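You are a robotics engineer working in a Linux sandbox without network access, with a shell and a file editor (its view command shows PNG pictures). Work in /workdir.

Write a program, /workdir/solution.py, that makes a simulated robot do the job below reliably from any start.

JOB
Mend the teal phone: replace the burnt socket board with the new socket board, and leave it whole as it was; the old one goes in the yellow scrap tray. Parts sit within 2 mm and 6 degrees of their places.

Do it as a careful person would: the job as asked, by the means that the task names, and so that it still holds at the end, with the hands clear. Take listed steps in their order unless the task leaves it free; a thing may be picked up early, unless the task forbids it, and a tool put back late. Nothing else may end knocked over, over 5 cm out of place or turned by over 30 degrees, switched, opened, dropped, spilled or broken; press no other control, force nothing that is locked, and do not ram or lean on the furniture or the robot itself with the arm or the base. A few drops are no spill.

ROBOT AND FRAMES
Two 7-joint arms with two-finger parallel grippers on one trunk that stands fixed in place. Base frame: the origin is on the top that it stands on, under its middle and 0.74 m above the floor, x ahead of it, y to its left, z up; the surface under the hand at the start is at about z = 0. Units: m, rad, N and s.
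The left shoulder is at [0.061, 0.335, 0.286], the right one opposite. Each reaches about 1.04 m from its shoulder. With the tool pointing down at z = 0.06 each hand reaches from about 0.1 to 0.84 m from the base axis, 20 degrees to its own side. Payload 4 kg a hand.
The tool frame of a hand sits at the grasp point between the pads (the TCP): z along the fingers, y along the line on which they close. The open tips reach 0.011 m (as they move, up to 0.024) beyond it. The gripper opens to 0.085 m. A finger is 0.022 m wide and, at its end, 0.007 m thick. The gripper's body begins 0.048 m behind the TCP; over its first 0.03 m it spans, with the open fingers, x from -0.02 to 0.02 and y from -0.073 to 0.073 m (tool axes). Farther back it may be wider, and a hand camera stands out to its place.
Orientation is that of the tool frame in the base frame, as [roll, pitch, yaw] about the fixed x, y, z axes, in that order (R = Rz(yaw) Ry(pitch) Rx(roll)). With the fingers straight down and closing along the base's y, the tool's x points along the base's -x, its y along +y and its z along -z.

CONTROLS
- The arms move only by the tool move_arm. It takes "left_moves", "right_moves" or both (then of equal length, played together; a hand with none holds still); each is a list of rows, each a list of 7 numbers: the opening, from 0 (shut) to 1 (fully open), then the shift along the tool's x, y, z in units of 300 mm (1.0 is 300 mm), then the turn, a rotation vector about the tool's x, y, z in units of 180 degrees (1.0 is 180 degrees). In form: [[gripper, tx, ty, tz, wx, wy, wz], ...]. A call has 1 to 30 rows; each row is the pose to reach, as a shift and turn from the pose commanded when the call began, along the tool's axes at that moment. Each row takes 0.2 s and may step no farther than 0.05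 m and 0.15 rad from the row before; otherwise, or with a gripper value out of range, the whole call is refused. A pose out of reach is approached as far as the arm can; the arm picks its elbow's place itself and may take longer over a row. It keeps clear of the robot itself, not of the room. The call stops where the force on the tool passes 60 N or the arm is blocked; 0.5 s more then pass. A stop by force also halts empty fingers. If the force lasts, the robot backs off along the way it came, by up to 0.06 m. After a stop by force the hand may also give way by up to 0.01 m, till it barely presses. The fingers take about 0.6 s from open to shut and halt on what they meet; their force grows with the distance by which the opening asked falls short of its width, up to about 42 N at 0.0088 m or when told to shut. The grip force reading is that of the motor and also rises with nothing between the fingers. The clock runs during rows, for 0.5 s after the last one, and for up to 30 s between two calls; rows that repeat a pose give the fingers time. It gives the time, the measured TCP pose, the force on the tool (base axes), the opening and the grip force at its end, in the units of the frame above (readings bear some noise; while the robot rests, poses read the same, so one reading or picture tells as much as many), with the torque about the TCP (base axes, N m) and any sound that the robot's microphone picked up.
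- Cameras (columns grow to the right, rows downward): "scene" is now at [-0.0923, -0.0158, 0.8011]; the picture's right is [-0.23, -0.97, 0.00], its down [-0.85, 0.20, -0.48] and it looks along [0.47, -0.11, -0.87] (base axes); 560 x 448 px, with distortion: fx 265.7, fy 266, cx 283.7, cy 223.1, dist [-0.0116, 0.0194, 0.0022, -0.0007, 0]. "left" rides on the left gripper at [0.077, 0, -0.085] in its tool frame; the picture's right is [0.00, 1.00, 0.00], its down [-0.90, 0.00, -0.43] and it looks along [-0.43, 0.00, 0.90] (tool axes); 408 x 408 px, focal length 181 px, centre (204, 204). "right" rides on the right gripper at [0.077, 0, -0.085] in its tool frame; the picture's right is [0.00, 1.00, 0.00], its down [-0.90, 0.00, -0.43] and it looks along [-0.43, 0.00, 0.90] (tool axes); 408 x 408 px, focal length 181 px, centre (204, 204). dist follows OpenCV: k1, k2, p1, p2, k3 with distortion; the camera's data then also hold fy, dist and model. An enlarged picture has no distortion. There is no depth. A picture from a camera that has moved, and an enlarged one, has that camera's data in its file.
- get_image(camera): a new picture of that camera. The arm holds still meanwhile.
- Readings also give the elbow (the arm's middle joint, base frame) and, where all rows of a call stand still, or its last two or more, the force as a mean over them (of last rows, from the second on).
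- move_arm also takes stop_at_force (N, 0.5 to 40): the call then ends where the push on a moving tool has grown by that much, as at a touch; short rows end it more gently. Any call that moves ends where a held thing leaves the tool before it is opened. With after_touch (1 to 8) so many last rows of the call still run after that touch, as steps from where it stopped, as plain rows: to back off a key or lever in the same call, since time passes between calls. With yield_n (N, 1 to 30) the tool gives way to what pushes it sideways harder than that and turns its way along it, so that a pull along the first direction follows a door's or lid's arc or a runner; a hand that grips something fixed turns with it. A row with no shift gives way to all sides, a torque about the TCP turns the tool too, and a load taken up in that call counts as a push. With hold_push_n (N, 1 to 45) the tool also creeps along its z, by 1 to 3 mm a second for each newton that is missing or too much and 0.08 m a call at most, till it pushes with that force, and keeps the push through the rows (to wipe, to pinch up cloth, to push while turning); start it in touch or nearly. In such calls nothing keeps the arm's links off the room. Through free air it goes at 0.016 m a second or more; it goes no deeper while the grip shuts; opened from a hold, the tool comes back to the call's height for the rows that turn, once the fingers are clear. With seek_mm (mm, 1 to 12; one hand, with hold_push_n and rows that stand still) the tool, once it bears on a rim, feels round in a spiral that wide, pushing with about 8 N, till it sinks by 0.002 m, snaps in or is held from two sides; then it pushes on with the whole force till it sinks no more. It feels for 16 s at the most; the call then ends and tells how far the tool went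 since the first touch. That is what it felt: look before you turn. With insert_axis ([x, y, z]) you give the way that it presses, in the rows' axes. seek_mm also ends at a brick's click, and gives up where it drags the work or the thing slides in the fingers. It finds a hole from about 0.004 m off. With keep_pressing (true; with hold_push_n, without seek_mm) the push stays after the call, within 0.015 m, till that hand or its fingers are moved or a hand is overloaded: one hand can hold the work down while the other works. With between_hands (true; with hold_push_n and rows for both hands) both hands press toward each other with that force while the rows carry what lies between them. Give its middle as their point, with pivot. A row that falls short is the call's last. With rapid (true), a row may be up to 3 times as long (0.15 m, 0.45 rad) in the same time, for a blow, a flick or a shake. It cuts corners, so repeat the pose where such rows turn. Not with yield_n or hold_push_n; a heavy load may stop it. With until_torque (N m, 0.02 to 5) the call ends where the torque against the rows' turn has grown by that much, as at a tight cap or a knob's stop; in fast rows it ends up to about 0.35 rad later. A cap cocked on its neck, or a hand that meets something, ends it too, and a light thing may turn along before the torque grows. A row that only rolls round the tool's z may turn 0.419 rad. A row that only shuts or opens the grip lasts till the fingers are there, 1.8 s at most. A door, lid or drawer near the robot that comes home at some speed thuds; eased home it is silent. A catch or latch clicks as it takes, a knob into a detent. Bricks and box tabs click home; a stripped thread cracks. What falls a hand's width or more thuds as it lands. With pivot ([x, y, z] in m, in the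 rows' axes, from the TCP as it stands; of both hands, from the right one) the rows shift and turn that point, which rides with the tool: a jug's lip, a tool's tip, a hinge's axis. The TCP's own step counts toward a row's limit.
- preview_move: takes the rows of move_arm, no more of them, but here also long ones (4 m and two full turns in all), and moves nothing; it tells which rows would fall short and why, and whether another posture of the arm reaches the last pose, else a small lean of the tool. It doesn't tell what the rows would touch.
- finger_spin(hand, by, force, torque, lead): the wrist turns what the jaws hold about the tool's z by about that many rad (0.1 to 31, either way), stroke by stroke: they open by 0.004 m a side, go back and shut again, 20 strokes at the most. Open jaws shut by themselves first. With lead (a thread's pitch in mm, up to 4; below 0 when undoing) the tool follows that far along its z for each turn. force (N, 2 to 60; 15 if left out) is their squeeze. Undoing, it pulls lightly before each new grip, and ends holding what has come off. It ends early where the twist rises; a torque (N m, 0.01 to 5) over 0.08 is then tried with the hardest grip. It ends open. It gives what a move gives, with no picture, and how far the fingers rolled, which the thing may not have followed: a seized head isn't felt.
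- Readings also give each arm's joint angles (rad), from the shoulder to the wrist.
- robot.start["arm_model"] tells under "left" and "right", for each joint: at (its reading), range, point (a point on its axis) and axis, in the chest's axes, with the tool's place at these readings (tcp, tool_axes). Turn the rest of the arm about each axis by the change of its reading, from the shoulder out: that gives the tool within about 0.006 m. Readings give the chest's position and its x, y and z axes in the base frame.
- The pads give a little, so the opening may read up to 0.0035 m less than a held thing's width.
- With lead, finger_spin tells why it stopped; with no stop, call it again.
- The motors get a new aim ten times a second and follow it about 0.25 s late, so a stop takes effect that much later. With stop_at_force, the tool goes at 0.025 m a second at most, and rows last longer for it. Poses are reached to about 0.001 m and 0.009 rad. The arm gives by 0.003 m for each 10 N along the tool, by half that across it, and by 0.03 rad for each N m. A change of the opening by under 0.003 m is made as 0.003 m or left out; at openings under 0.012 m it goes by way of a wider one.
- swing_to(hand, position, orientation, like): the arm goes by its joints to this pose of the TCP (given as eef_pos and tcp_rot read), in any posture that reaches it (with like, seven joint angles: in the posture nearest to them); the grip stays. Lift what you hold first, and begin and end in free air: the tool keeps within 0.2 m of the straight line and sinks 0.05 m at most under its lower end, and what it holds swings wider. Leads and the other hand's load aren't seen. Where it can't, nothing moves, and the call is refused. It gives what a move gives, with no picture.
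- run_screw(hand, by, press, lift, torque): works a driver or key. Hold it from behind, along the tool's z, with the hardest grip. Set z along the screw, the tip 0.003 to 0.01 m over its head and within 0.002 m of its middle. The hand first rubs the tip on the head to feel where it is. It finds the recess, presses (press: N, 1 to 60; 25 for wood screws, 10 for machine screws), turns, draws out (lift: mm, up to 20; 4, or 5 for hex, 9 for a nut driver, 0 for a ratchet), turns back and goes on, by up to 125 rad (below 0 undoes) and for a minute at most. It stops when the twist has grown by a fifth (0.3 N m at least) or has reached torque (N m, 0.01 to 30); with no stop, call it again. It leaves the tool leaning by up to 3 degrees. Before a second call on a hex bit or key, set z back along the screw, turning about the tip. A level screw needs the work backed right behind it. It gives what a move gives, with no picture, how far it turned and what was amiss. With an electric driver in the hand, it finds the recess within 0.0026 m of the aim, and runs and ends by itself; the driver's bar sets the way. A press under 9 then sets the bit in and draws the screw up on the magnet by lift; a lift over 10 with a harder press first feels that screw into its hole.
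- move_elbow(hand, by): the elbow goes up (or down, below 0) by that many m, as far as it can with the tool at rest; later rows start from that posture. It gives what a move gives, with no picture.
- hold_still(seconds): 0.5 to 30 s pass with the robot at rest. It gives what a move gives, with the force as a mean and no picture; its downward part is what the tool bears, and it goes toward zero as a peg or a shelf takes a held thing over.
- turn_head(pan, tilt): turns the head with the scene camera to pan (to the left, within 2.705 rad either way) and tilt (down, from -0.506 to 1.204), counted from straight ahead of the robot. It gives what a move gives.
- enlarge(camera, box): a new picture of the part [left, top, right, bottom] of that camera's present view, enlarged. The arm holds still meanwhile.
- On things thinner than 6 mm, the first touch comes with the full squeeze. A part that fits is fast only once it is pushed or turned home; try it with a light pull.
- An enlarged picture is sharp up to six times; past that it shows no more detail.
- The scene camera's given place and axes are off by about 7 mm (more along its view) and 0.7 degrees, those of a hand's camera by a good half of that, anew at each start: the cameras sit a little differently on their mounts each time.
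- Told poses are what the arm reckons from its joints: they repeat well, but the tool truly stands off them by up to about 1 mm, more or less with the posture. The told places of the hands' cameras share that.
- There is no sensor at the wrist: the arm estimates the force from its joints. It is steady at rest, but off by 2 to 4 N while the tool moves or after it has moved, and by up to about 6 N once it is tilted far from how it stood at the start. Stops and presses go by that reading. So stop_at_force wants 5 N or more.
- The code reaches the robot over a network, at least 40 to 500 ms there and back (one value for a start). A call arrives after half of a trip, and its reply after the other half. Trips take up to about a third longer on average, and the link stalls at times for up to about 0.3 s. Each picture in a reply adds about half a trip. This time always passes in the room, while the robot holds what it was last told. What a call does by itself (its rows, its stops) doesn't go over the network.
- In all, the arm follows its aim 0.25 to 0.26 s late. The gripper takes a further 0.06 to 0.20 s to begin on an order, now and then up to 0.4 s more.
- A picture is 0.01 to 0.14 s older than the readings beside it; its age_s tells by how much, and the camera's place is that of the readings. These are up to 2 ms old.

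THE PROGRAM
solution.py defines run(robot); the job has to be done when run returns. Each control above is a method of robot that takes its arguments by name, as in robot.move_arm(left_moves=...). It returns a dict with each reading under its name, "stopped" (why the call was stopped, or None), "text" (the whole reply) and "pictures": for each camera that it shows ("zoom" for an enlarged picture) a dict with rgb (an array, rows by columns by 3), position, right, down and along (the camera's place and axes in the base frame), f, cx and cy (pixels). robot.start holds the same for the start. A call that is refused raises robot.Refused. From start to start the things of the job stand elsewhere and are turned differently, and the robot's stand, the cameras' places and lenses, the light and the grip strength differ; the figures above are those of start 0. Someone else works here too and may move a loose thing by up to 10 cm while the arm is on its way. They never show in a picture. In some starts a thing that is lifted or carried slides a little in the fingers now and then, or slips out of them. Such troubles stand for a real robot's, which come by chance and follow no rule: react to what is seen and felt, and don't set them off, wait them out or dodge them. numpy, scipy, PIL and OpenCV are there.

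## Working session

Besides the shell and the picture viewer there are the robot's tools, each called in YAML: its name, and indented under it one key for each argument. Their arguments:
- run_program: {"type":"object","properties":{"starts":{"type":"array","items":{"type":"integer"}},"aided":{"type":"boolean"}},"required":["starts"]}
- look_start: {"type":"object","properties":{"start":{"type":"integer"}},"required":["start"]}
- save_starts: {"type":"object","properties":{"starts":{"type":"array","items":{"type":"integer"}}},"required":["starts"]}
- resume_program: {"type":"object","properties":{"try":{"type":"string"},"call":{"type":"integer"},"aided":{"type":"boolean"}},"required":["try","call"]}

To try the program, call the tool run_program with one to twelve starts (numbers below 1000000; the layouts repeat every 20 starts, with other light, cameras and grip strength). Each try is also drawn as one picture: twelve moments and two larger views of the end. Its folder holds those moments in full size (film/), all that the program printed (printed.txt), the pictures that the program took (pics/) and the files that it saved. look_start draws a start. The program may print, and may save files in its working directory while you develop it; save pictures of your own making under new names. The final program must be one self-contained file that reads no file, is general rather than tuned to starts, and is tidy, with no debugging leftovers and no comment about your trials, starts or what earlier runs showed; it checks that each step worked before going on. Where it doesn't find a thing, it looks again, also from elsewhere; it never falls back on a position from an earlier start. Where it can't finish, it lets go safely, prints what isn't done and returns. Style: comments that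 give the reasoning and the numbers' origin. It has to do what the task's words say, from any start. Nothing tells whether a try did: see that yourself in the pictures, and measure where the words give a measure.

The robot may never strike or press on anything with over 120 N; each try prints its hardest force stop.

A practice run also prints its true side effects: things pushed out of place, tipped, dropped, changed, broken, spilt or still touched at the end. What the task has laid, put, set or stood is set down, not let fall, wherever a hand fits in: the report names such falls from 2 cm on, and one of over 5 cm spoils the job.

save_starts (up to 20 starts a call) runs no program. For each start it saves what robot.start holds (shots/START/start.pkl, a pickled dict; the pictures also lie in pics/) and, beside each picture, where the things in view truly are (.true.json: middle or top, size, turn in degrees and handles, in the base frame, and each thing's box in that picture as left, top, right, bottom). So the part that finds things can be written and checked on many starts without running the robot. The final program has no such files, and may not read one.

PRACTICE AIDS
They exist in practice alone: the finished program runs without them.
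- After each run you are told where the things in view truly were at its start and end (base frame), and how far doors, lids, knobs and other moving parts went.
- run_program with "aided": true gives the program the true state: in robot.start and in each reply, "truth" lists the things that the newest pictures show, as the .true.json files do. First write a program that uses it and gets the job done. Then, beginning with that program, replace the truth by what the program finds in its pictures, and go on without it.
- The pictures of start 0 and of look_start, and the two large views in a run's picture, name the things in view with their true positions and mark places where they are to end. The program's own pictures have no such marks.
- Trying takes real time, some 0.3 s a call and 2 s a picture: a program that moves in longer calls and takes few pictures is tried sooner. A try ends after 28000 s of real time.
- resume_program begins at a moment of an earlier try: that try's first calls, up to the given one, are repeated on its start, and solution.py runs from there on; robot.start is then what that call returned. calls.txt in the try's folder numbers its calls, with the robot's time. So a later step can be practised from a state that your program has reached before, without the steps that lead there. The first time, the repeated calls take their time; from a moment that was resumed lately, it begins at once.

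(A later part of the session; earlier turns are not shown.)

```bash
cd /workdir; wc -l dev/sol.py; sed -n 1,420p dev/sol.py
```

```text
1406 dev/sol.py
"""Replaces the burnt socket board of the teal phone.

The right arm does the work, in the order of the leaflet: back off, loudspeaker
out, burnt board into the tray, new board onto its two pins, loudspeaker in,
back on. Every thing is found by laying a model of its edges on pictures of the
hand camera, whose mounting is first measured on the gripper's own fingers.

A part's frame has its origin in the middle of its top face, z up and x along
the phone, from the socket end to the camera end. The phone's frame is that of
its seated back. Sizes of parts were measured on top views of them.
"""
import copy
import itertools
from collections import namedtuple
from operator import itemgetter

import cv2
import numpy as np
from scipy.spatial.transform import Rotation

MM = 0.001
DEG = np.pi / 180


class Setback(Exception):
    """A step went wrong, and may be tried again."""


class Cramped(Setback):
    """The arm didn't get somewhere from the posture that it has."""


class Stuck(Exception):
    """The job can't go on."""


# ---------------------------------------------------------------- poses

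def pose(position=(0, 0, 0), turn=(0, 0, 0)):
    """4 x 4 pose from a position and a rotation vector."""
    T = np.eye(4)
    T[:3, :3] = Rotation.from_rotvec(turn).as_matrix()
    T[:3, 3] = position
    return T


def flat(x, y, z, yaw=0.0):
    return pose((x, y, z), (0, 0, yaw))


def raised(T, by):
    return flat(0, 0, by) @ T


def at_height(T, z):
    return raised(T, z - T[2, 3])


def inverse(T):
    return np.linalg.inv(T)


def carry(T, points):
    return np.asarray(points, float) @ T[:3, :3].T + T[:3, 3]


def turn_of(T):
    return Rotation.from_matrix(T[:3, :3]).as_rotvec()


def yaw_of(T):
    """Taken from y, which a part shares with the tool that grips it."""
    return np.arctan2(-T[0, 1], T[1, 1])


def tilt_of(T):
    return np.arccos(min(abs(T[2, 2]), 1.0))


def levelled(T):
    return flat(*T[:3, 3], yaw_of(T))


def wrap(angle, period=2 * np.pi):
    return (angle + period / 2) % period - period / 2


def within(A, B, distance, angle):
    D = inverse(A) @ B
    return np.linalg.norm(D[:3, 3]) < distance and np.linalg.norm(turn_of(D)) < angle


# From a level frame to the tool's: fingers down, the camera on the -x side.
DOWN = pose(turn=(0, np.pi, 0))


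# ---------------------------------------------------------------- edge models

class Shape:
    """Edge samples of a rigid thing, in its own frame.

    Each sample has a point, the way along the edge, the way out of the surface
    that it bounds, colour weights under which the inside is about 1 brighter
    than the outside, and the height of the wall under it.
    """

    def __init__(self, rows):
        self.rows = np.asarray(rows, float)
        self.point, self.along, self.out, self.colour = (
            self.rows[:, i:i + 3] for i in (0, 3, 6, 9))
        self.wall = self.rows[:, 12]

    def __add__(self, other):
        return joined([self, other])

    def moved(self, T):
        R = T[:3, :3].T
        return Shape(np.c_[carry(T, self.point), self.along @ R, self.out @ R,
                           self.colour, self.wall])

    def and_mirrored(self):
        return self + self.moved(np.diag([1.0, -1.0, 1.0, 1.0]))


def joined(shapes):
    return Shape(np.vstack([shape.rows for shape in shapes]))


def line(a, b, out, colour, wall=0.0, step=1.0):
    """A straight edge from a to b; lengths in mm."""
    a, b = np.array(a, float), np.array(b, float)
    length = np.linalg.norm(b - a)
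    n = max(1, round(length / step))
    return Shape([[*(a + (b - a) * (k + 0.5) / n) * MM, *(b - a) / length, *out,
                   *colour, wall * MM] for k in range(n)])


def rectangle(x, y, z, colour, corner=1.0, wall=0.0, step=1.0):
    """The sides of a level rectangle, short of its rounded corners; in mm."""
    (x0, x1), (y0, y1), c = x, y, corner
    return joined(line(a, b, out, colour, wall, step) for a, b, out in [
        ((x0, y0 + c, z), (x0, y1 - c, z), (-1, 0, 0)),
        ((x1, y0 + c, z), (x1, y1 - c, z), (1, 0, 0)),
        ((x0 + c, y0, z), (x1 - c, y0, z), (0, -1, 0)),
        ((x0 + c, y1, z), (x1 - c, y1, z), (0, 1, 0))])


def disc(x, y, z, radius, colour):
    angles = np.arange(12) * np.pi / 6
    return Shape([[(x + radius * c) * MM, (y + radius * s) * MM, z * MM,
                   -s, c, 0, c, s, 0, *colour, 0]
                  for c, s in zip(np.cos(angles), np.sin(angles))])


# Pictures are balanced so that the green mat has this colour, whatever the light.
MAT = np.array([80.0, 125.0, 105.0])
# Colour weights, divided by the usual step in grey levels at such an edge.
GREY = np.ones(3) / 3
TEAL = np.array([-1, 0, 1]) / 35
RED = np.array([1, -1, 0]) / 80
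BLUE = np.array([-0.7, -0.3, 1]) / 45
BROWN = np.array([1, 0, -1]) / 20
YELLOW = np.array([1, 0, -1]) / 80
NOT_MAT = np.array([0.7, -1, 0]) / 35

# The outline and the camera window, which tells the ends apart.
BACK = (rectangle((-62, 62), (-29, 29), 0, TEAL, corner=10, wall=8, step=2.5)
        + rectangle((33.4, 57.5), (7.5, 22.5), 0, -TEAL, corner=4))
# Black on black, so only its eleven slits and two bright patches count.
SPEAKER = (joined(rectangle((-12.7, -4.7), (y - 0.65, y + 0.65), 0.45, GREY / 25,
                            corner=0.5, step=2.3) for y in range(-15, 16, 3))
           + rectangle((4.25, 10.45), (-17.6, -8.4), 0.45, GREY / 50)
           + rectangle((1.8, 12.9), (0, 18.15), 0.45, GREY / 50, corner=2))
# The long edges of the blue card, its metal end blocks and its socket.
NEW_BOARD = joined([
    line((-6.8, 6, -2), (-6.8, 13, -2), (-1, 0, 0), BLUE, wall=1, step=0.7),
    line((6.55, 6, -2), (6.55, 13, -2), (1, 0, 0), BLUE),
    line((-4.5, 13.9, 0), (5, 13.9, 0), (0, 1, 0), BLUE, step=0.7),
    line((-6, 4.55, 0), (0, 4.55, 0), (0, 1, 0), -BLUE),
    line((0.7, 0, 0), (0.7, 3.5, 0), (1, 0, 0), GREY / 60, step=0.5)]).and_mirrored()
# The long edges of the brown card and its tarnished end blocks.
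BURNT_BOARD = joined([
    line((-6.7, 6, -2), (-6.7, 18, -2), (-1, 0, 0), BROWN, wall=1),
    line((6.55, 6, -2), (6.55, 13, -2), (1, 0, 0), BROWN),
    line((-4.5, 14, 0), (5, 14, 0), (0, -1, 0), GREY / 18),
    line((5.5, 15, 0), (5.5, 19, 0), (1, 0, 0), BROWN),
    line((-4.5, 20, 0), (4.5, 20, 0), (0, 1, 0), BROWN)]).and_mirrored()
# A part that has fallen may show its underside; its frame is then on that face.
SPEAKER_UNDERSIDE = joined([
    line((-15, 0, 0), (-15, 21, 0), (-1, 0, 0), NOT_MAT, wall=6),
    line((-14, 23, 0), (-1, 23, 0), (0, 1, 0), NOT_MAT, wall=6),
    line((2, 23, -4.3), (14, 23, -4.3), (0, 1, 0), NOT_MAT, wall=1.7),
    line((15, 0, -4.3), (15, 21, -4.3), (1, 0, 0), NOT_MAT, wall=1.7)]).and_mirrored()
# On the black holder, the step across that face is the plainest of its edges.
SPEAKER_IN_THE_DARK = joined([
    line((-15, 0, 0), (-15, 21, 0), (-1, 0, 0), GREY, step=1.5),
    line((-14, 23, 0), (-1, 23, 0), (0, 1, 0), GREY),
    line((-0.2, 0, 0), (-0.2, 21, 0), (1, 0, 0), GREY, step=1.5),
    line((1, 23, -4.3), (14, 23, -4.3), (0, 1, 0), GREY),
    line((15, 0, -4.3), (15, 21, -4.3), (1, 0, 0), GREY, step=1.5)]).and_mirrored()
NEW_UNDERSIDE = rectangle((-6.7, 6.7), (-20, 20), 0, BLUE, wall=1)
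BURNT_UNDERSIDE = rectangle((-6.7, 6.7), (-20, 20), 0, BROWN, wall=1)
BOARD_ON_YELLOW = rectangle((-6.7, 6.3), (-20, 20), -1, -1.5 * YELLOW, wall=2)
TRAY = rectangle((-45, 45), (-55, 55), 0, YELLOW, corner=10, wall=22, step=3)
# The holder's red pad and screws, and the battery's white label.
OPEN_PHONE = (rectangle((-73.9, -62.6), (-16.8, 16.8), -8.3, RED, corner=2)
              + joined([disc(-74.4, 40, -25, 3.6, GREY / 50),
                        line((-23.7, 0, -2), (-23.7, 20, -2), (-1, 0, 0), GREY / 70),
                        line((-22, 21, -2), (9, 21, -2), (0, 1, 0), GREY / 70)]).and_mirrored())


def tip_reach(opening):
    """How far the fingertips stand out past the TCP: they swing on 57.5 mm links."""
    return np.sqrt(0.0575 ** 2 - (opening / 2 - 0.0055) ** 2) - 0.0333


def finger_pads(opening):
    """The pads' outline as the hand camera sees it, in the tool's frame.

    A pad is 22 x 37.4 x 6.6 mm, with corners of 5 mm radius at its tip.
    """
    y, z = opening / 2 / MM + 0.1, tip_reach(opening) / MM
    return joined([
        line((10.3, y + 1, z - 2.4), (10.3, y + 6, z - 2.4), (0, 0, 1), NOT_MAT, step=0.4),
        line((6, y, z), (-6, y, z), (0, 0, 1), NOT_MAT),
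        line((-11, y, z - 6), (-11, y, z - 36), (-1, 0, 0), NOT_MAT, step=1.5),
        line((-11, y + 0.5, z - 37.4), (-11, y + 3, z - 37.4), (-1, 0, 0), NOT_MAT, step=0.25),
        line((11, y + 6.55, z - 5), (11, y + 6.55, z - 8), (0, 1, 0), NOT_MAT, step=0.5),
    ]).and_mirrored()


# ---------------------------------------------------------------- seeing

def told_camera(picture):
    T = np.eye(4)
    T[:3] = np.c_[picture["right"], picture["down"], picture["along"], picture["position"]]
    return T


def sample(image, pixels):
    return cv2.remap(image, pixels.astype(np.float32), None, cv2.INTER_LINEAR)


def fill(image, pixels, value):
    """Paints the convex hull of these pixels."""
    return cv2.fillConvexPoly(image, cv2.convexHull(np.round(pixels).astype(np.int32)), value)


class View:
    """A colour-balanced picture with the pose of the camera that took it.

    clear marks the pixels that count as seen, middles those at which a thing's middle
    may be, and step tells how much of an edge lies between an inner and an outer level.
    """

    def __init__(self, picture, camera, gain):
        balanced = picture["rgb"].astype(np.float32) * np.float32(gain)
        self.rgb = cv2.GaussianBlur(balanced, (0, 0), 0.7)
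        self.camera = camera
        self.f = picture["f"]
        # OpenCV counts from the middle of the first pixel, the camera from its corner.
        self.centre = np.array([picture["cx"], picture["cy"]]) - 0.5
        self.clear = self.middles = np.ones(self.rgb.shape[:2], np.float32)
        self.step = np.subtract

    def project(self, points):
        local = carry(inverse(self.camera), points)
        return self.centre + self.f * local[..., :2] / np.maximum(local[..., 2:], 0.01)

    def without(self, corners):
        """This view, with what lies behind the convex body with these corners as unseen."""
        view = copy.copy(self)
        view.clear = fill(self.clear.copy(), self.project(corners), 0)
        return view

    def for_brown(self):
        """This view with the mat no bluer than black things, and red and yellow as unseen.

        In those two, blue is under 0.36 of red; in the burnt board it is over 0.48.
        """
        view = copy.copy(self)
        red, green, blue = cv2.split(self.rgb)
        view.rgb = np.dstack([red, green, np.minimum(blue, red + 5)])
        view.clear = self.clear * cv2.erode(np.float32(blue > 0.42 * red), np.ones((5, 5)))
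        return view

    def for_black(self):
        """This view for black on black, where only light and shade tell an edge.

        A step of 15 % either way counts in full, if its inner side is under grey level 80.
        The thing's middle has 10 mm of black around it, which rules out the phone's seats.
        """
        view = copy.copy(self)
        grey = cv2.GaussianBlur(self.rgb.mean(2), (0, 0), 0.7)
        view.rgb = np.dstack([np.log((grey + 5) / 85) / 0.15] * 3)
        view.step = lambda inner, outer: abs(inner - outer) - 10 * np.maximum(inner, 0)
        black = np.uint8((grey < 80) & (np.ptp(self.rgb, axis=2) < 22))
        view.middles = np.float32(cv2.distanceTransform(black, cv2.DIST_L2, 3)
                                  > 10 * MM * self.f / self.camera[2, 3])
        return view

    def from_above(self, image, corner, size, z, cell, beyond=0):
        """A top view of the image for things at height z: rows along x, columns along y."""
        lens = np.array([[self.f, 0, self.centre[0]], [0, self.f, self.centre[1]], [0, 0, 1]])
        plane = np.array([[0, cell, corner[0]], [cell, 0, corner[1]], [0, 0, z], [0, 0, 1]])
        return cv2.warpPerspective(image, lens @ inverse(self.camera)[:3] @ plane,
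                                   (int(size[1]), int(size[0])), borderValue=beyond,
                                   flags=cv2.INTER_LINEAR | cv2.WARP_INVERSE_MAP)

    def edges(self, shape, T, reach):
        """Looks across each edge sample of the shape at T, reach metres to either side.

        Gives the samples' points, pixels and outward normals in the picture, the
        offset in pixels and the height of the best colour step (NaN where it
        is unseen), and the pixels to a metre.
        """
        # A wall that faces the camera has the colour of the top, so its foot is the edge.
        eye = carry(inverse(T), self.camera[:3, 3])
        points = shape.point.copy()
        points[:, 2] -= shape.wall * (((eye - points) * shape.out).sum(1) > 0)
        world, R = carry(T, points), T[:3, :3].T
        pixels = self.project(world)
        along = self.project(world + shape.along @ R * MM) - pixels
        normal = along[:, ::-1] * [1, -1] / np.linalg.norm(along, axis=1, keepdims=True)
        out = self.project(world + shape.out @ R * MM) - pixels
        normal *= np.sign((normal * out).sum(1, keepdims=True))
        scale = self.f / max(carry(inverse(self.camera), world)[:, 2].mean(), 0.01)

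        n = int(np.ceil(reach * scale)) + 1
        offsets = np.arange(-n - 2, n + 3)
        across = pixels[:, None] + offsets[None, :, None] * normal[:, None]
        level = (sample(self.rgb, across) * shape.colour[:, None]).sum(2)
        slope, step = self.step(level[:, 1:-3], level[:, 3:-1]), self.step(level[:, :-4], level[:, 4:])
        peak = (slope[:, 1:-1] >= slope[:, :-2]) & (slope[:, 1:-1] >= slope[:, 2:])
        merit = np.minimum(step[:, 1:-1], 1.0) * peak * (1 - 0.5 * (offsets[3:-3] / n) ** 2)
        row, best = np.arange(len(points)), merit.argmax(1) + 1
        a, b, c = (slope[row, best + k] for k in (-1, 0, 1))
        offset = best - n + np.clip(0.5 * (c - a) / np.maximum(2 * b - a - c, 1e-6), -0.5, 0.5)
        height = np.where(merit.max(1) > 0, step[row, best], 0.0)
        seen = sample(self.clear, pixels[:, None] + [[[-3], [3]]] * normal[:, None]).min(1) > 0.99
        return points, pixels, normal, offset, np.where(seen, height, np.nan), scale


def fit(pairs, start, spread, reaches=(2.0, 1.2, 0.8, 0.6)):
    """The pose near start that lays the shapes on the edges in their views.

    pairs holds (view, shape). spread tells how far start may be off along and
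    about its axes, in mm and degrees; reaches, in mm, how far each round looks.
    Also gives the share of the samples in sight that then lie on an edge.
    """
    prior = np.diag(1 / np.square(np.multiply(spread, [MM] * 3 + [DEG] * 3)))
    x = np.zeros(6)
    for reach in np.multiply(reaches, MM):
        T = start @ pose(x[:3], x[3:])
        nudged = [start @ pose(d[:3], d[3:]) for d in x + np.eye(6) * 1e-5]
        slopes, gaps, heights = [], [], []
        for view, shape in pairs:
            points, pixels, normal, offset, height, scale = view.edges(shape, T, reach)
            slopes.append(np.stack([((view.project(carry(N, points)) - pixels) * normal).sum(1)
                                    for N in nudged], 1) / (1e-5 * scale))
            gaps.append(offset / scale)
            heights.append(height)
        J, gap, height = np.vstack(slopes), np.concatenate(gaps), np.concatenate(heights)
        strength = np.clip(np.nan_to_num(height) * 2 - 0.3, 0, 1)
        move = np.zeros(6)
        for cut in np.maximum(np.array([2, 1, 0.7, 0.5, 0.5]) * reach, 0.4 * MM):
            # Tukey's weights. A sample is good to 0.1 mm, but neighbours err alike.
            weight = strength * np.clip(1 - ((gap - J @ move) / cut) ** 2, 0, 1) ** 2
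            weighted = J.T * weight / (0.4 * MM) ** 2
            move = np.linalg.solve(weighted @ J + prior, weighted @ gap - prior @ x)
        x += move
    on_edge = (abs(gap - J @ move) < max(0.35 * MM, 0.8 / scale)) & (strength > 0.2)
    share = on_edge.sum() / max(np.isfinite(height).sum(), 0.5 * len(gap))
    return start @ pose(x[:3], x[3:]), share


def search(view, shape, middle, half, yaws, cell, allowed=None):
    """The level pose, up to half from middle in x and y, that meets the most edges.

    Gives a score from 0 to 1 with it. allowed(x, y) may rule places out.
    """
    thinned = Shape(shape.rows[::max(1, len(shape.rows) // 80)])
    rim = int(np.linalg.norm(thinned.point[:, :2], axis=1).max() / cell) + 2
    nx, ny = np.ceil(2 * np.broadcast_to(half, 2) / cell).astype(int)
    corner = np.asarray(middle[:2]) - half - rim * cell
    size = nx + 2 * rim, ny + 2 * rim
    x, y = (corner[i] + cell * np.arange(size[i]) for i in (0, 1))
    eye, levels, steps = view.camera[:2, 3], {}, {}
    # An edge is blurred over some three pixels.
    aside = max(1.3 * cell, 1.5 * (view.camera[2, 3] - middle[2]) / view.f)

    def step_map(colour, height, wall, way):
        """The colour step at each place, for one of 16 ways out of the shape."""
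        if colour not in levels:
            levels[colour] = np.where(view.clear > 0, view.rgb @ np.float32(colour), np.nan)
        out = np.array([np.cos(way * np.pi / 8), np.sin(way * np.pi / 8)])

        def step_at(z):
            inner, outer = (view.from_above(levels[colour], corner + side * aside * out,
                                            size, z, cell, np.nan) for side in (-1, 1))
            return np.nan_to_num(np.clip(view.step(inner, outer), -1, 1))

        step = step_at(height)
        if wall:
            facing = (eye[0] - x)[:, None] * out[0] + (eye[1] - y) * out[1] > 0
            step = np.where(facing, step_at(height - wall), step)
        return (100 * step).astype(np.int8)

    mask = view.from_above(view.middles, corner + rim * cell, (nx, ny), middle[2], cell, 1) > 0.5
    if allowed is not None:
        mask &= allowed(x[rim:rim + nx, None], y[None, rim:rim + ny])
    best = -1.0, None
    for yaw in yaws:
        turned = thinned.moved(flat(0, 0, 0, yaw))
        total = np.zeros((nx, ny), np.int16)
        for point, out, colour, wall in zip(turned.point, turned.out, turned.colour, turned.wall):
            way = round(np.arctan2(out[1], out[0]) * 8 / np.pi) % 16
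            key = tuple(colour), middle[2] + round(point[2], 3), wall, way
            if key not in steps:
                steps[key] = step_map(*key)
```

```bash
cd /workdir; sed -n 420,900p dev/sol.py
```

```text
                steps[key] = step_map(*key)
            i, j = rim + np.round(point[:2] / cell).astype(int)
            total += steps[key][i:i + nx, j:j + ny]
        total *= mask
        i, j = np.unravel_index(total.argmax(), total.shape)
        score = total[i, j] / (100 * len(thinned.rows))
        if score > best[0]:
            best = score, flat(x[rim + i], y[rim + j], middle[2], yaw)
    return best


# ---------------------------------------------------------------- the bench

SHOULDERS = {"left": np.array([0.061, 0.335]), "right": np.array([0.061, -0.335])}
# With the fingers straight down, the arm can't fold closer than this to its shoulder.
TOO_CLOSE = 0.255
# Turned by more than this, the hand camera would swing toward the leaflet.
MOST_YAW = 100 * DEG
# The stretch of the bench that the hand camera overlooks: its middle and half its size.
BENCH, BENCH_HALF = np.array([0.27, -0.07]), np.array([0.23, 0.38])


def in_reach(tool):
    """The tool's pose, leant if need be so that the wrist, 0.31 m up it, stays off the shoulder.

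    It leans about the closing line, so the pads stay flat on a part, and a
    rounded corner of the tips (6 mm aside, 16 mm past the TCP) takes their place.
    """
    for lean in sorted(np.arange(-30, 31, 3) * DEG, key=abs):
        corner = pose((-6 * MM * np.sign(lean), 0, 16 * MM))
        leant = tool @ pose((0, 0, 16 * MM), (0, lean, 0)) @ inverse(corner)
        if np.linalg.norm(carry(leant, (0, 0, -0.31))[:2] - SHOULDERS["right"]) > TOO_CLOSE:
            return leant
    return tool


def facing(yaw):
    """This yaw of the tool, or the opposite one if that is the one it can take."""
    return wrap(yaw) if abs(wrap(yaw)) < MOST_YAW else wrap(yaw + np.pi)


def workable(tool):
    """The same grip, with the hand turned and leant as the arm can take it."""
    return in_reach(tool @ pose(turn=(0, 0, facing(yaw_of(tool)) - yaw_of(tool))))


def block(x, y, z=(0, 0)):
    """The corners of a box that spans these ranges, given in mm."""
    return np.array(list(itertools.product(x, y, z))) * MM


def overlap(a, b):
    """Whether two convex bodies with these corners overlap as seen from above."""
    a, b = (cv2.convexHull(np.float32(corners[:, :2] / MM)) for corners in (a, b))
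    return cv2.intersectConvexConvex(a, b)[0] > 0


def grid(corners, n):
    """Points all over the underside of the box with these corners, n to a side."""
    low, high = corners.min(0), corners.max(0)
    return np.array(list(itertools.product(*np.linspace(low, high, n).T[:2], low[2:])))


# In the phone's frame, and 1 mm too large: the holder's plate, its jaws, and the open body.
PLATE = block((-87, 87), (-51, 51), (-35, -27))
HOLDER = [PLATE, block((-79, 79), (-21, 21), (-35, -8.3)),
          np.vstack([block((-63, 63), (-24, 24), (-35, -5)), block((-57, 57), (-30, 30), (-35, -5))])]
# Likewise in the frame of the new board, as it lies at first: the parts board and its pedestal.
PARTS_BOARD = [block((-31, 31), (-41, 41), (-16, -11)), block((-7, 7), (-15, 15), (-16, -3))]
# The gripper's body and its camera, in a level frame at the TCP. They clear the
# things of this job, but not the taller ones on the bench.
GRIPPER = [block((-30, 30), (-75, 75), (48, 48)), block((-100, 0), (-30, 30), (65, 65))]


def gripper_points(opening):
    """Points on what of the gripper would touch first, in the tool's frame.

    A pad is 7 mm thick; its carrier, 15 mm wide, makes that 13 mm from 6 mm above
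    the tip, and the joint 30 mm.
    """
    pad = [(x, y, z) for x, z in ((-11, 4), (-6, 0), (0, 0), (6, 0), (11, 4)) for y in (0, 7)]
    carrier = [(x, y, z) for x in (-7.5, 7.5) for y, z in ((13, 6), (30, 45))]
    finger = np.array(pad + carrier) * MM + (0, opening / 2, -tip_reach(opening))
    return carry(DOWN, np.vstack([finger, finger * (1, -1, 1), *(grid(body, 5) for body in GRIPPER)]))


class Mat:
    """A map of the bare green mat, from a picture taken high above it."""

    CELL = 2 * MM

    def __init__(self, view):
        self.corner = BENCH - BENCH_HALF
        size = np.round(2 * BENCH_HALF / self.CELL)
        colour = cv2.blur(view.from_above(view.rgb, self.corner, size, 0.0, self.CELL), (2, 2)) / MAT
        # Shade changes the mat's brightness, but its hue by less than a tenth.
        light = colour.mean(2)
        bare = (np.ptp(colour, axis=2) < 0.14 * light) & (light > 0.45) & (light < 1.6)
        self.covered = 1 - cv2.medianBlur(bare.astype(np.uint8), 5)
        # Whatever is seen to cover the mat counts as tall till it is known to be low.
        seen = cv2.erode(np.uint8(light > 0), np.ones((7, 7), np.uint8))
        self.tall = self.covered & seen
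        # Things up to 0.14 m wide stand on the mat; the leaflet, which shows
        # pictures of the same things, is wider and stays outside.
        disk = cv2.getStructuringElement(cv2.MORPH_ELLIPSE, (71, 71))
        padded = np.pad(1 - self.covered, 40)
        self.extent = cv2.morphologyEx(padded, cv2.MORPH_CLOSE, disk)[40:-40, 40:-40] > 0

    def cells(self, x, y):
        return tuple(np.clip(np.round((v - low) / self.CELL).astype(int), 0, n - 1)
                     for v, low, n in zip((x, y), self.corner, self.covered.shape))

    def paint(self, image, corners, value):
        fill(image, ((corners[:, :2] - self.corner) / self.CELL)[:, ::-1], value)

    def in_the_way(self, image, beyond, bodies, yaw):
        """The places at which one of the bodies, turned by yaw, meets the image's marks.

        beyond tells whether all outside the image counts as marked.
        """
        n = int(max(np.linalg.norm(body[:, :2], axis=1).max() for body in bodies) / self.CELL) + 1
        stencil = np.zeros((2 * n + 1, 2 * n + 1), np.uint8)
        for body in bodies:
            fill(stencil, n + carry(flat(0, 0, 0, yaw), body)[:, 1::-1] / self.CELL, 1)
        return cv2.dilate(image, stencil, borderValue=int(beyond))

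    def free_spot(self, low, high, yaws, near, sides, taken):
        """A level pose close to near, with up to 20 mm to spare, or None.

        There the low bodies are over bare mat and off those in taken, the high ones
        are off all that is tall, and the arms on these sides reach.
        """
        covered = self.covered.copy()
        for corners in taken:
            self.paint(covered, corners, 1)
        x, y = self.corner[:, None, None] + self.CELL * np.indices(covered.shape)
        too_close = np.zeros_like(covered)
        for side in sides:
            too_close |= np.hypot(x - SHOULDERS[side][0], y - SHOULDERS[side][1]) < TOO_CLOSE
        best = -1.0, None
        for yaw in yaws:
            blocked = (too_close | self.in_the_way(covered, True, low, yaw)
                       | self.in_the_way(self.tall, False, high, yaw))
            spare = cv2.distanceTransform(1 - blocked, cv2.DIST_L2, 3) * self.CELL
            # A millimetre to spare is worth 20 mm of way, or 15 degrees of turn.
            merit = np.minimum(spare, 0.02) - 0.05 * np.hypot(x - near[0], y - near[1]) - 0.004 * abs(yaw)
            merit[blocked > 0] = -1
            cell = np.unravel_index(merit.argmax(), merit.shape)
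            if merit[cell] > best[0]:
                best = merit[cell], flat(x[cell], y[cell], 0, yaw)
        return best[1]


class Thing:
    """Something to be found by its shape; size is in mm along its x, y and z.

    faces holds the shapes that it may show, the usual one first.
    """

    def __init__(self, name, faces, size):
        self.name, self.faces, self.face = name, faces, faces[0]
        self.size = np.multiply(size, MM)
        self.radius = np.hypot(*self.size[:2]) / 2
        self.pose = None

    def corners(self, T, margin=0.0):
        x, y = self.size[:2] / 2 + margin
        return carry(T, list(itertools.product((-x, x), (-y, y), (-self.size[2], 0))))

    def yaws(self, about=0.0, span=np.pi):
        """Steps that move its ends by 2.5 mm, which the search tolerates."""
        n = int(np.ceil(span * self.radius / (2.5 * MM)))
        return about + np.linspace(-span, span, 2 * n + 1)


# A way to take a part: the tool's pose, the width that the fingers meet, and by how
# much the tool may stop above that pose.
Grip = namedtuple("Grip", "tool width slack")
# With less of an edge between them, the fingertips ride up over it.
FIRM_EDGE = 2.5 * MM


class Part(Thing):
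    """A part of the phone, gripped across its y.

    seat is its x and z in the phone, grip the x at which the fingers take it and
    the depth of their tips under its top, gap the room on either side of it
    between the open fingers, and thumb the x at which to press it till it snaps;
    all in mm.
    """

    def __init__(self, name, faces, size, seat, grip, gap, thumb=None):
        super().__init__(name, faces, size)
        self.width, self.depth, self.gap = self.size[1], grip[1] * MM, gap * MM
        self.opening = self.width + 2 * self.gap
        self.seat = flat(seat[0] * MM, 0, seat[1] * MM)
        self.grip = flat(grip[0] * MM, 0, tip_reach(self.width) - self.depth) @ DOWN
        self.thumb = None if thumb is None else flat(thumb * MM, 0, tip_reach(0)) @ DOWN
        # Whether it has been put into its seat, and pressed home if it snaps.
        self.fitted = False
        # Whether it lies where it was laid, at a spot chosen to leave the fingers room.
        self.parked = False
        # Whether it has fallen or been pushed since it was last seen, so that its pose is a guess.
        self.astray = False
        # How often it was wiped since it was last held, and how many grips failed since the last wipe.
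        self.wipes = self.misses = 0

    def grip_at(self, tool, width, spare):
        """The tips may stop short by what they have to spare, and by 1.5 mm in any case."""
        return Grip(workable(tool), width, max(spare, 1.5 * MM) / np.cos(tilt_of(tool)))

    def planned_grip(self):
        return self.grip_at(self.pose @ self.grip, self.width, self.depth - FIRM_EDGE)

    def makeshift_grips(self):
        """Grips that are aside, leant or crosswise, the plainest first.

        The long edges are thin, so crosswise the tips have to get in under them.
        """
        x, y, z = self.size
        ways = [(0, x, y, z, z - FIRM_EDGE)]
        if x + 2 * self.gap < FULL_OPENING:
            ways.append((np.pi / 2, y, x, z + FIRM_EDGE, 0))
        ranked = []
        for (turn, length, width, depth, spare), aside, lean in itertools.product(
                ways, (0, -0.25, 0.25, -0.45, 0.45), (0, -20 * DEG, 20 * DEG)):
            tips = flat(0, 0, -depth, turn) @ pose((aside * length, 0, 0), (0, lean, 0))
            tool = self.pose @ tips @ flat(0, 0, tip_reach(width)) @ DOWN
            ranked.append((tilt_of(tool) + abs(aside), self.grip_at(tool, width, spare)))
        return [grip for _, grip in sorted(ranked, key=itemgetter(0))]


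# ---------------------------------------------------------------- moving

FULL_OPENING = 0.085
# At this TCP height a carried part clears the phone by 7 mm or more, and has
# less than 5 cm to fall if it slips.
CARRY_HEIGHT = 0.066
EMPTY_HEIGHT = 0.075
# At this one the fingertips also clear the power bank's parts, which stand 86 mm high.
SAFE_HEIGHT = 0.12


class Hand:
    """One arm: at is where its TCP is, aim where it was last sent.

    held is the part in the fingers, hold its pose in the tool's frame, and
    gripped the width at which the fingers met it.
    """

    def __init__(self, robot, side):
        self.robot, self.side = robot, side
        self.read(robot.start)
        self.aim, self.opening = self.at, FULL_OPENING
        self.held = self.hold = self.gripped = None

    def read(self, reply):
        self.at = pose(reply[self.side + "_eef_pos"],
                       Rotation.from_euler("xyz", reply[self.side + "_tcp_rot"]).as_rotvec())
        self.width = reply[self.side + "_grip_width"]
        self.force = np.array(reply[self.side + "_force"])
        self.heard = " ".join(l for l in reply["text"].splitlines() if l.startswith("heard"))

    def move(self, target, step=0.04, **guard):
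        """Goes straight to target, step metres a row; tells whether it ran to the end."""
        way = inverse(self.aim) @ target
        shift, turn = way[:3, 3], turn_of(way)
        # A row may turn by 0.15 rad, and a call may have 30 rows.
        n = max(1, int(np.ceil(max(np.linalg.norm(shift) / step, np.linalg.norm(turn) / 0.12))))
        share = min(1.0, 30 / n)
        rows = [[self.opening / FULL_OPENING, *(shift * k / n / 0.3).tolist(),
                 *(turn * k / n / np.pi).tolist()] for k in range(1, min(n, 30) + 1)]
        reply = self.robot.move_arm(**{self.side + "_moves": rows}, **guard)
        before = self.at[:3, 3]
        self.read(reply)
        ended = not (reply["stopped"] or "out of reach" in reply["text"])
        self.aim = self.aim @ pose(shift * share, turn * share) if ended else self.at
        if abs(self.force[2]) < 6:
            # In free air the tool stands off its aim by friction, which is new with each
            # move, and by what the aim was misjudged at a stop; so it is heeded in part.
            off = inverse(self.aim) @ self.at
            self.aim = self.aim @ pose(0.4 * off[:3, 3], 0.4 * turn_of(off))
        # Empty fingers close by the 12 mm that they were told to squeeze.
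        if self.held and self.width < self.gripped - 5 * MM:
            part, self.held = self.held, None
            part.astray = True
            # The hand goes on by some 4 cm before that tells, and the part flies on by half of it.
            back = np.clip(before - self.at[:3, 3], -0.02, 0.02)
            part.pose = at_height(levelled(pose(back) @ self.at @ self.hold), part.size[2])
            raise Setback(f"the {part.name} slipped out of the fingers")
        return ended and (share == 1.0 or self.move(target, step, **guard))

    def fingers(self, opening):
        self.opening = opening
        self.move(self.aim)

    def shift(self, by, step=0.04, **guard):
        return self.move(pose(by) @ self.aim, step, **guard)

    def travel(self, target, opening=None):
        """Goes up clear of the phone and across to target; from on high it comes down last."""
        clear = CARRY_HEIGHT if self.held else EMPTY_HEIGHT
        if self.at[2, 3] < clear - 2 * MM:
            self.shift((0, 0, clear - self.at[2, 3]), 0.01)
        if opening is not None:
            self.opening = opening
        if target[2, 3] < SAFE_HEIGHT - 0.01 < self.at[2, 3]:
            self.move(at_height(target, SAFE_HEIGHT))
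            self.move(target, 0.01, stop_at_force=10)
        else:
            self.move(target, 0.025 if self.held else 0.04)
        if not within(self.at, target, 5 * MM, 3 * DEG):
            raise Cramped("the arm didn't get to its place")

    def lower(self, z, step, force):
        """Goes down to z, or till it touches; tells how far above z it ends.

        The force reading wanders by a few newtons, so a stop counts as a touch
        only once the hand gets no farther.
        """
        for _ in range(3):
            before = self.at[2, 3]
            if self.shift((0, 0, z - before), step, stop_at_force=force):
                break
            if self.at[2, 3] < z + 1.5 * MM or self.at[2, 3] > before - 1.0 * MM:
                break
        return self.at[2, 3] - z

    def squeeze(self, width):
        """Shuts the fingers on something this wide; tells whether they met it."""
        # 12 mm under its width gives the hardest grip.
        self.fingers(width - 12 * MM)
        self.gripped = self.width
        return abs(self.width - width) < 3 * MM

    def set_down(self, floor):
        """Lowers the held part onto a surface at this height; tells whether it got there."""
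        tips = carry(self.at, [(x, 0, tip_reach(self.width)) for x in (-0.006, 0.006)])
        lowest = min(self.held.corners(self.at @ self.hold)[:, 2].min(), tips[:, 2].min())
        touch = self.at[2, 3] - (lowest - floor)
        self.lower(touch + 5 * MM, 0.01, 9)
        return self.lower(touch - 2 * MM, 1.5 * MM, 6) < 7 * MM

    def let_go(self):
        part, self.held = self.held, None
        part.pose = levelled(self.at @ self.hold)
        self.fingers(part.opening)

    def swing(self, target, posture):
        """Goes to target in about this posture if there is a way, and else in the one it has."""
        try:
            self.read(self.robot.swing_to(
                hand=self.side, position=target[:3, 3].tolist(), like=posture,
                orientation=Rotation.from_matrix(target[:3, :3]).as_euler("xyz").tolist()))
            self.aim = target
        except self.robot.Refused:
            self.move(target)


# ---------------------------------------------------------------- the job

PHONE_TOP, PEDESTAL, TRAY_RIM, TRAY_FLOOR = 0.035, 0.013, 0.022, 0.004
# The rim of the open body lies this far under the phone's top, and stops the fingertips.
BODY_RIM = 5 * MM
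# What a loose part may lie on: the mat or tray, the parts board or holder, the phone.
SUPPORTS = np.array([0.001, 0.011, 0.029])
# It may also lean on them. The search is given four steep leans, and the fit four slight tilts.
TILTS = np.array([(0, 0, 0), (1, 0, 0), (-1, 0, 0), (0, 1, 0), (0, -1, 0)]) * 17 * DEG
RESTS = [(z, np.eye(4)) for z in SUPPORTS] + [(0.014, pose(turn=1.8 * tilt)) for tilt in TILTS[1:]]
# Places to look from; the first one shows the whole working stretch of the bench.
LOOKOUTS = [(0.29, -0.06), (0.22, 0.0), (0.32, -0.2), (0.3, 0.1)]
LOOKOUT_HEIGHT = 0.27
YAWS = np.arange(-90, 91, 15) * DEG
GOOD_FIT = 0.7
# How far from where it slipped a part is looked for at first.
BOUNCE = 0.08
# Poses above the leaflets, which are 0.265 m high.
RIGHT_READY, LEFT_READY = flat(0.33, -0.15, 0.35) @ DOWN, flat(0.33, 0.15, 0.35) @ DOWN
LEFT_ASIDE = flat(0.35, 0.4, 0.35) @ DOWN
# With the elbows up and out there, no joint comes near its limit over the bench.
RIGHT_POSTURE, LEFT_POSTURE = [-0.6, 0.38, -1.6, 1.66, 0.38, 1.5, 2.1], [-0.6, 0.3, -1.5, 1.66, 0.3, 1.47, 2.2]
# The right hand offers a part here; by the arm model, both arms then keep their
# elbows clear of the bench and every joint 0.4 rad from its limits.
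OFFER = flat(0.32, -0.28, 0.33, -85 * DEG) @ pose(turn=(0, 110 * DEG, 0)) @ DOWN


class Job:
    def __init__(self, robot):
        self.robot = robot
        self.hand, self.left = Hand(robot, "right"), Hand(robot, "left")
        self.whole = robot.start["pictures"]["right"]
        self.mount = inverse(self.hand.at) @ told_camera(self.whole)
        self.correction, self.gain = np.eye(4), np.ones(3)
        self.overview = self.mat = self.phone = self.parts_board = None
        # The back is taken above the body, which is as wide. The loudspeaker is
        # taken short of the battery, and it and the boards down to the body's rim.
        self.back = Part("phone back", [BACK], (124, 58, 8), (0, 0), (0, 6), 7, thumb=0)
        self.speaker = Part("loudspeaker", [SPEAKER, SPEAKER_UNDERSIDE], (30, 46, 6),
                            (-42, -2), (1.5, 4), 4, thumb=5)
        self.burnt = Part("burnt board", [BURNT_BOARD, BURNT_UNDERSIDE, BOARD_ON_YELLOW], (14, 40, 3),
                          (-51, -3), (0, 3), 4)
        self.new = Part("new board", [NEW_BOARD, NEW_UNDERSIDE], (14, 40, 3), (-51, -3), (0, 3.4), 4)
        self.tray = Thing("scrap tray", [TRAY], (90, 110, 22))

    # ------------------------------------------------------------ looking

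    def picture(self, box=None):
        if box is None:
            return self.robot.get_image(camera="right")["pictures"]["right"]
        return self.robot.enlarge(camera="right", box=[int(v) for v in box])["pictures"]["zoom"]

    def box_around(self, point, half):
        """The square of the hand camera's picture that spans half metres around point."""
        size = self.whole["rgb"].shape[0]
        local = carry(inverse(self.hand.at @ self.mount @ self.correction), point)
        scale = self.whole["f"] / local[2]
        # Past six times, an enlargement shows no more.
        reach = round(np.clip(half * scale, size / 12, size / 2))
        u, v = np.clip(np.round(size / 2 + scale * local[:2]), reach, size - reach)
        return u - reach, v - reach, u + reach, v + reach

    def look(self, box=None):
        picture = self.picture(box)
        view = View(picture, told_camera(picture) @ self.correction, self.gain)
        y, z = self.hand.width / 2, tip_reach(self.hand.width)
        section = [(y, z), (y + 0.007, z), (y + 0.03, z - 0.015), (y + 0.04, z - 0.06), (y, z - 0.06)]
        for side in (-1, 1):
            view = view.without(carry(self.hand.at, [(x, side * a, b) for x in (-0.0115, 0.0115)
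                                                     for a, b in section]))
        return view

    def sight(self, view, face, near=None):
        """The view and shape by which to find a face, around the pose near or anywhere."""
        if face is SPEAKER_UNDERSIDE:
            # It is as black as the holder, whose edges would be taken for its outline.
            if near is not None and overlap(self.speaker.corners(near), carry(self.phone, PLATE)):
                return view.for_black(), SPEAKER_IN_THE_DARK
            return view.without(carry(self.phone, np.vstack(HOLDER))), face
        return view.for_brown() if face in (BURNT_BOARD, BURNT_UNDERSIDE) else view, face

    def overlook(self, x, y):
        """The whole view from a lookout, and its two enlarged halves."""
        self.hand.travel(flat(x, y, LOOKOUT_HEIGHT) @ DOWN, FULL_OPENING)
        size = self.whole["rgb"].shape[0]
        # Beyond the upper 56 % of the picture lie only the gripper and the leaflet.
        part = round(0.56 * size)
        return [self.look()] + [self.look((left, 0, left + part, part)) for left in (0, size - part)]

    def scan(self, views, thing, heights, ruled_out=()):
        """Where the thing seems to be in the views from a lookout, or None."""
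        mat = Mat(views[0])

        def allowed(x, y):
            mask = mat.extent[mat.cells(x, y)]
            for T in ruled_out:
                mask = mask & (np.hypot(x - T[0, 3], y - T[1, 3]) > 0.025)
            return mask

        cell = max(1.2 * MM, thing.radius / 45)
        score, T = max((search(*self.sight(view, face), (*BENCH, z), BENCH_HALF, thing.yaws(), cell, allowed)
                        for view in (views[:1] if thing.radius > 0.04 else views[1:])
                        for face in thing.faces for z in heights), key=itemgetter(0))
        return T if score > 0.4 else None

    def matches(self, part, near):
        """Looks around near. Yields (merit, pose, face) for each way in which the part fits there."""
        self.hand.travel(in_reach(flat(*near[:2, 3], SAFE_HEIGHT) @ DOWN), FULL_OPENING)
        picture = self.look(self.box_around(near[:3, 3], part.radius + BOUNCE))
        for face, (z, lean) in itertools.product(part.faces, RESTS):
            view, shape = self.sight(picture, face, near)
            score, rough = search(view, shape.moved(lean), (*near[:2, 3], z + part.size[2]), BOUNCE,
                                  part.yaws(), max(MM, part.radius / 45))
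            if score < 0.3:
                continue
            for turn, tilt in itertools.product((0, np.pi), TILTS):
                T, share = fit([(view, shape)], rough @ lean @ flat(0, 0, 0, turn) @ pose(turn=tilt),
                               (5, 5, 5, 12, 12, 8), (4, 3, 2, 1.5, 1, 0.8, 0.6))
                if share > GOOD_FIT:
                    # An underside is a bare outline, which the top face has as well.
                    yield share + 0.2 * (face is part.faces[0]), T, face
```

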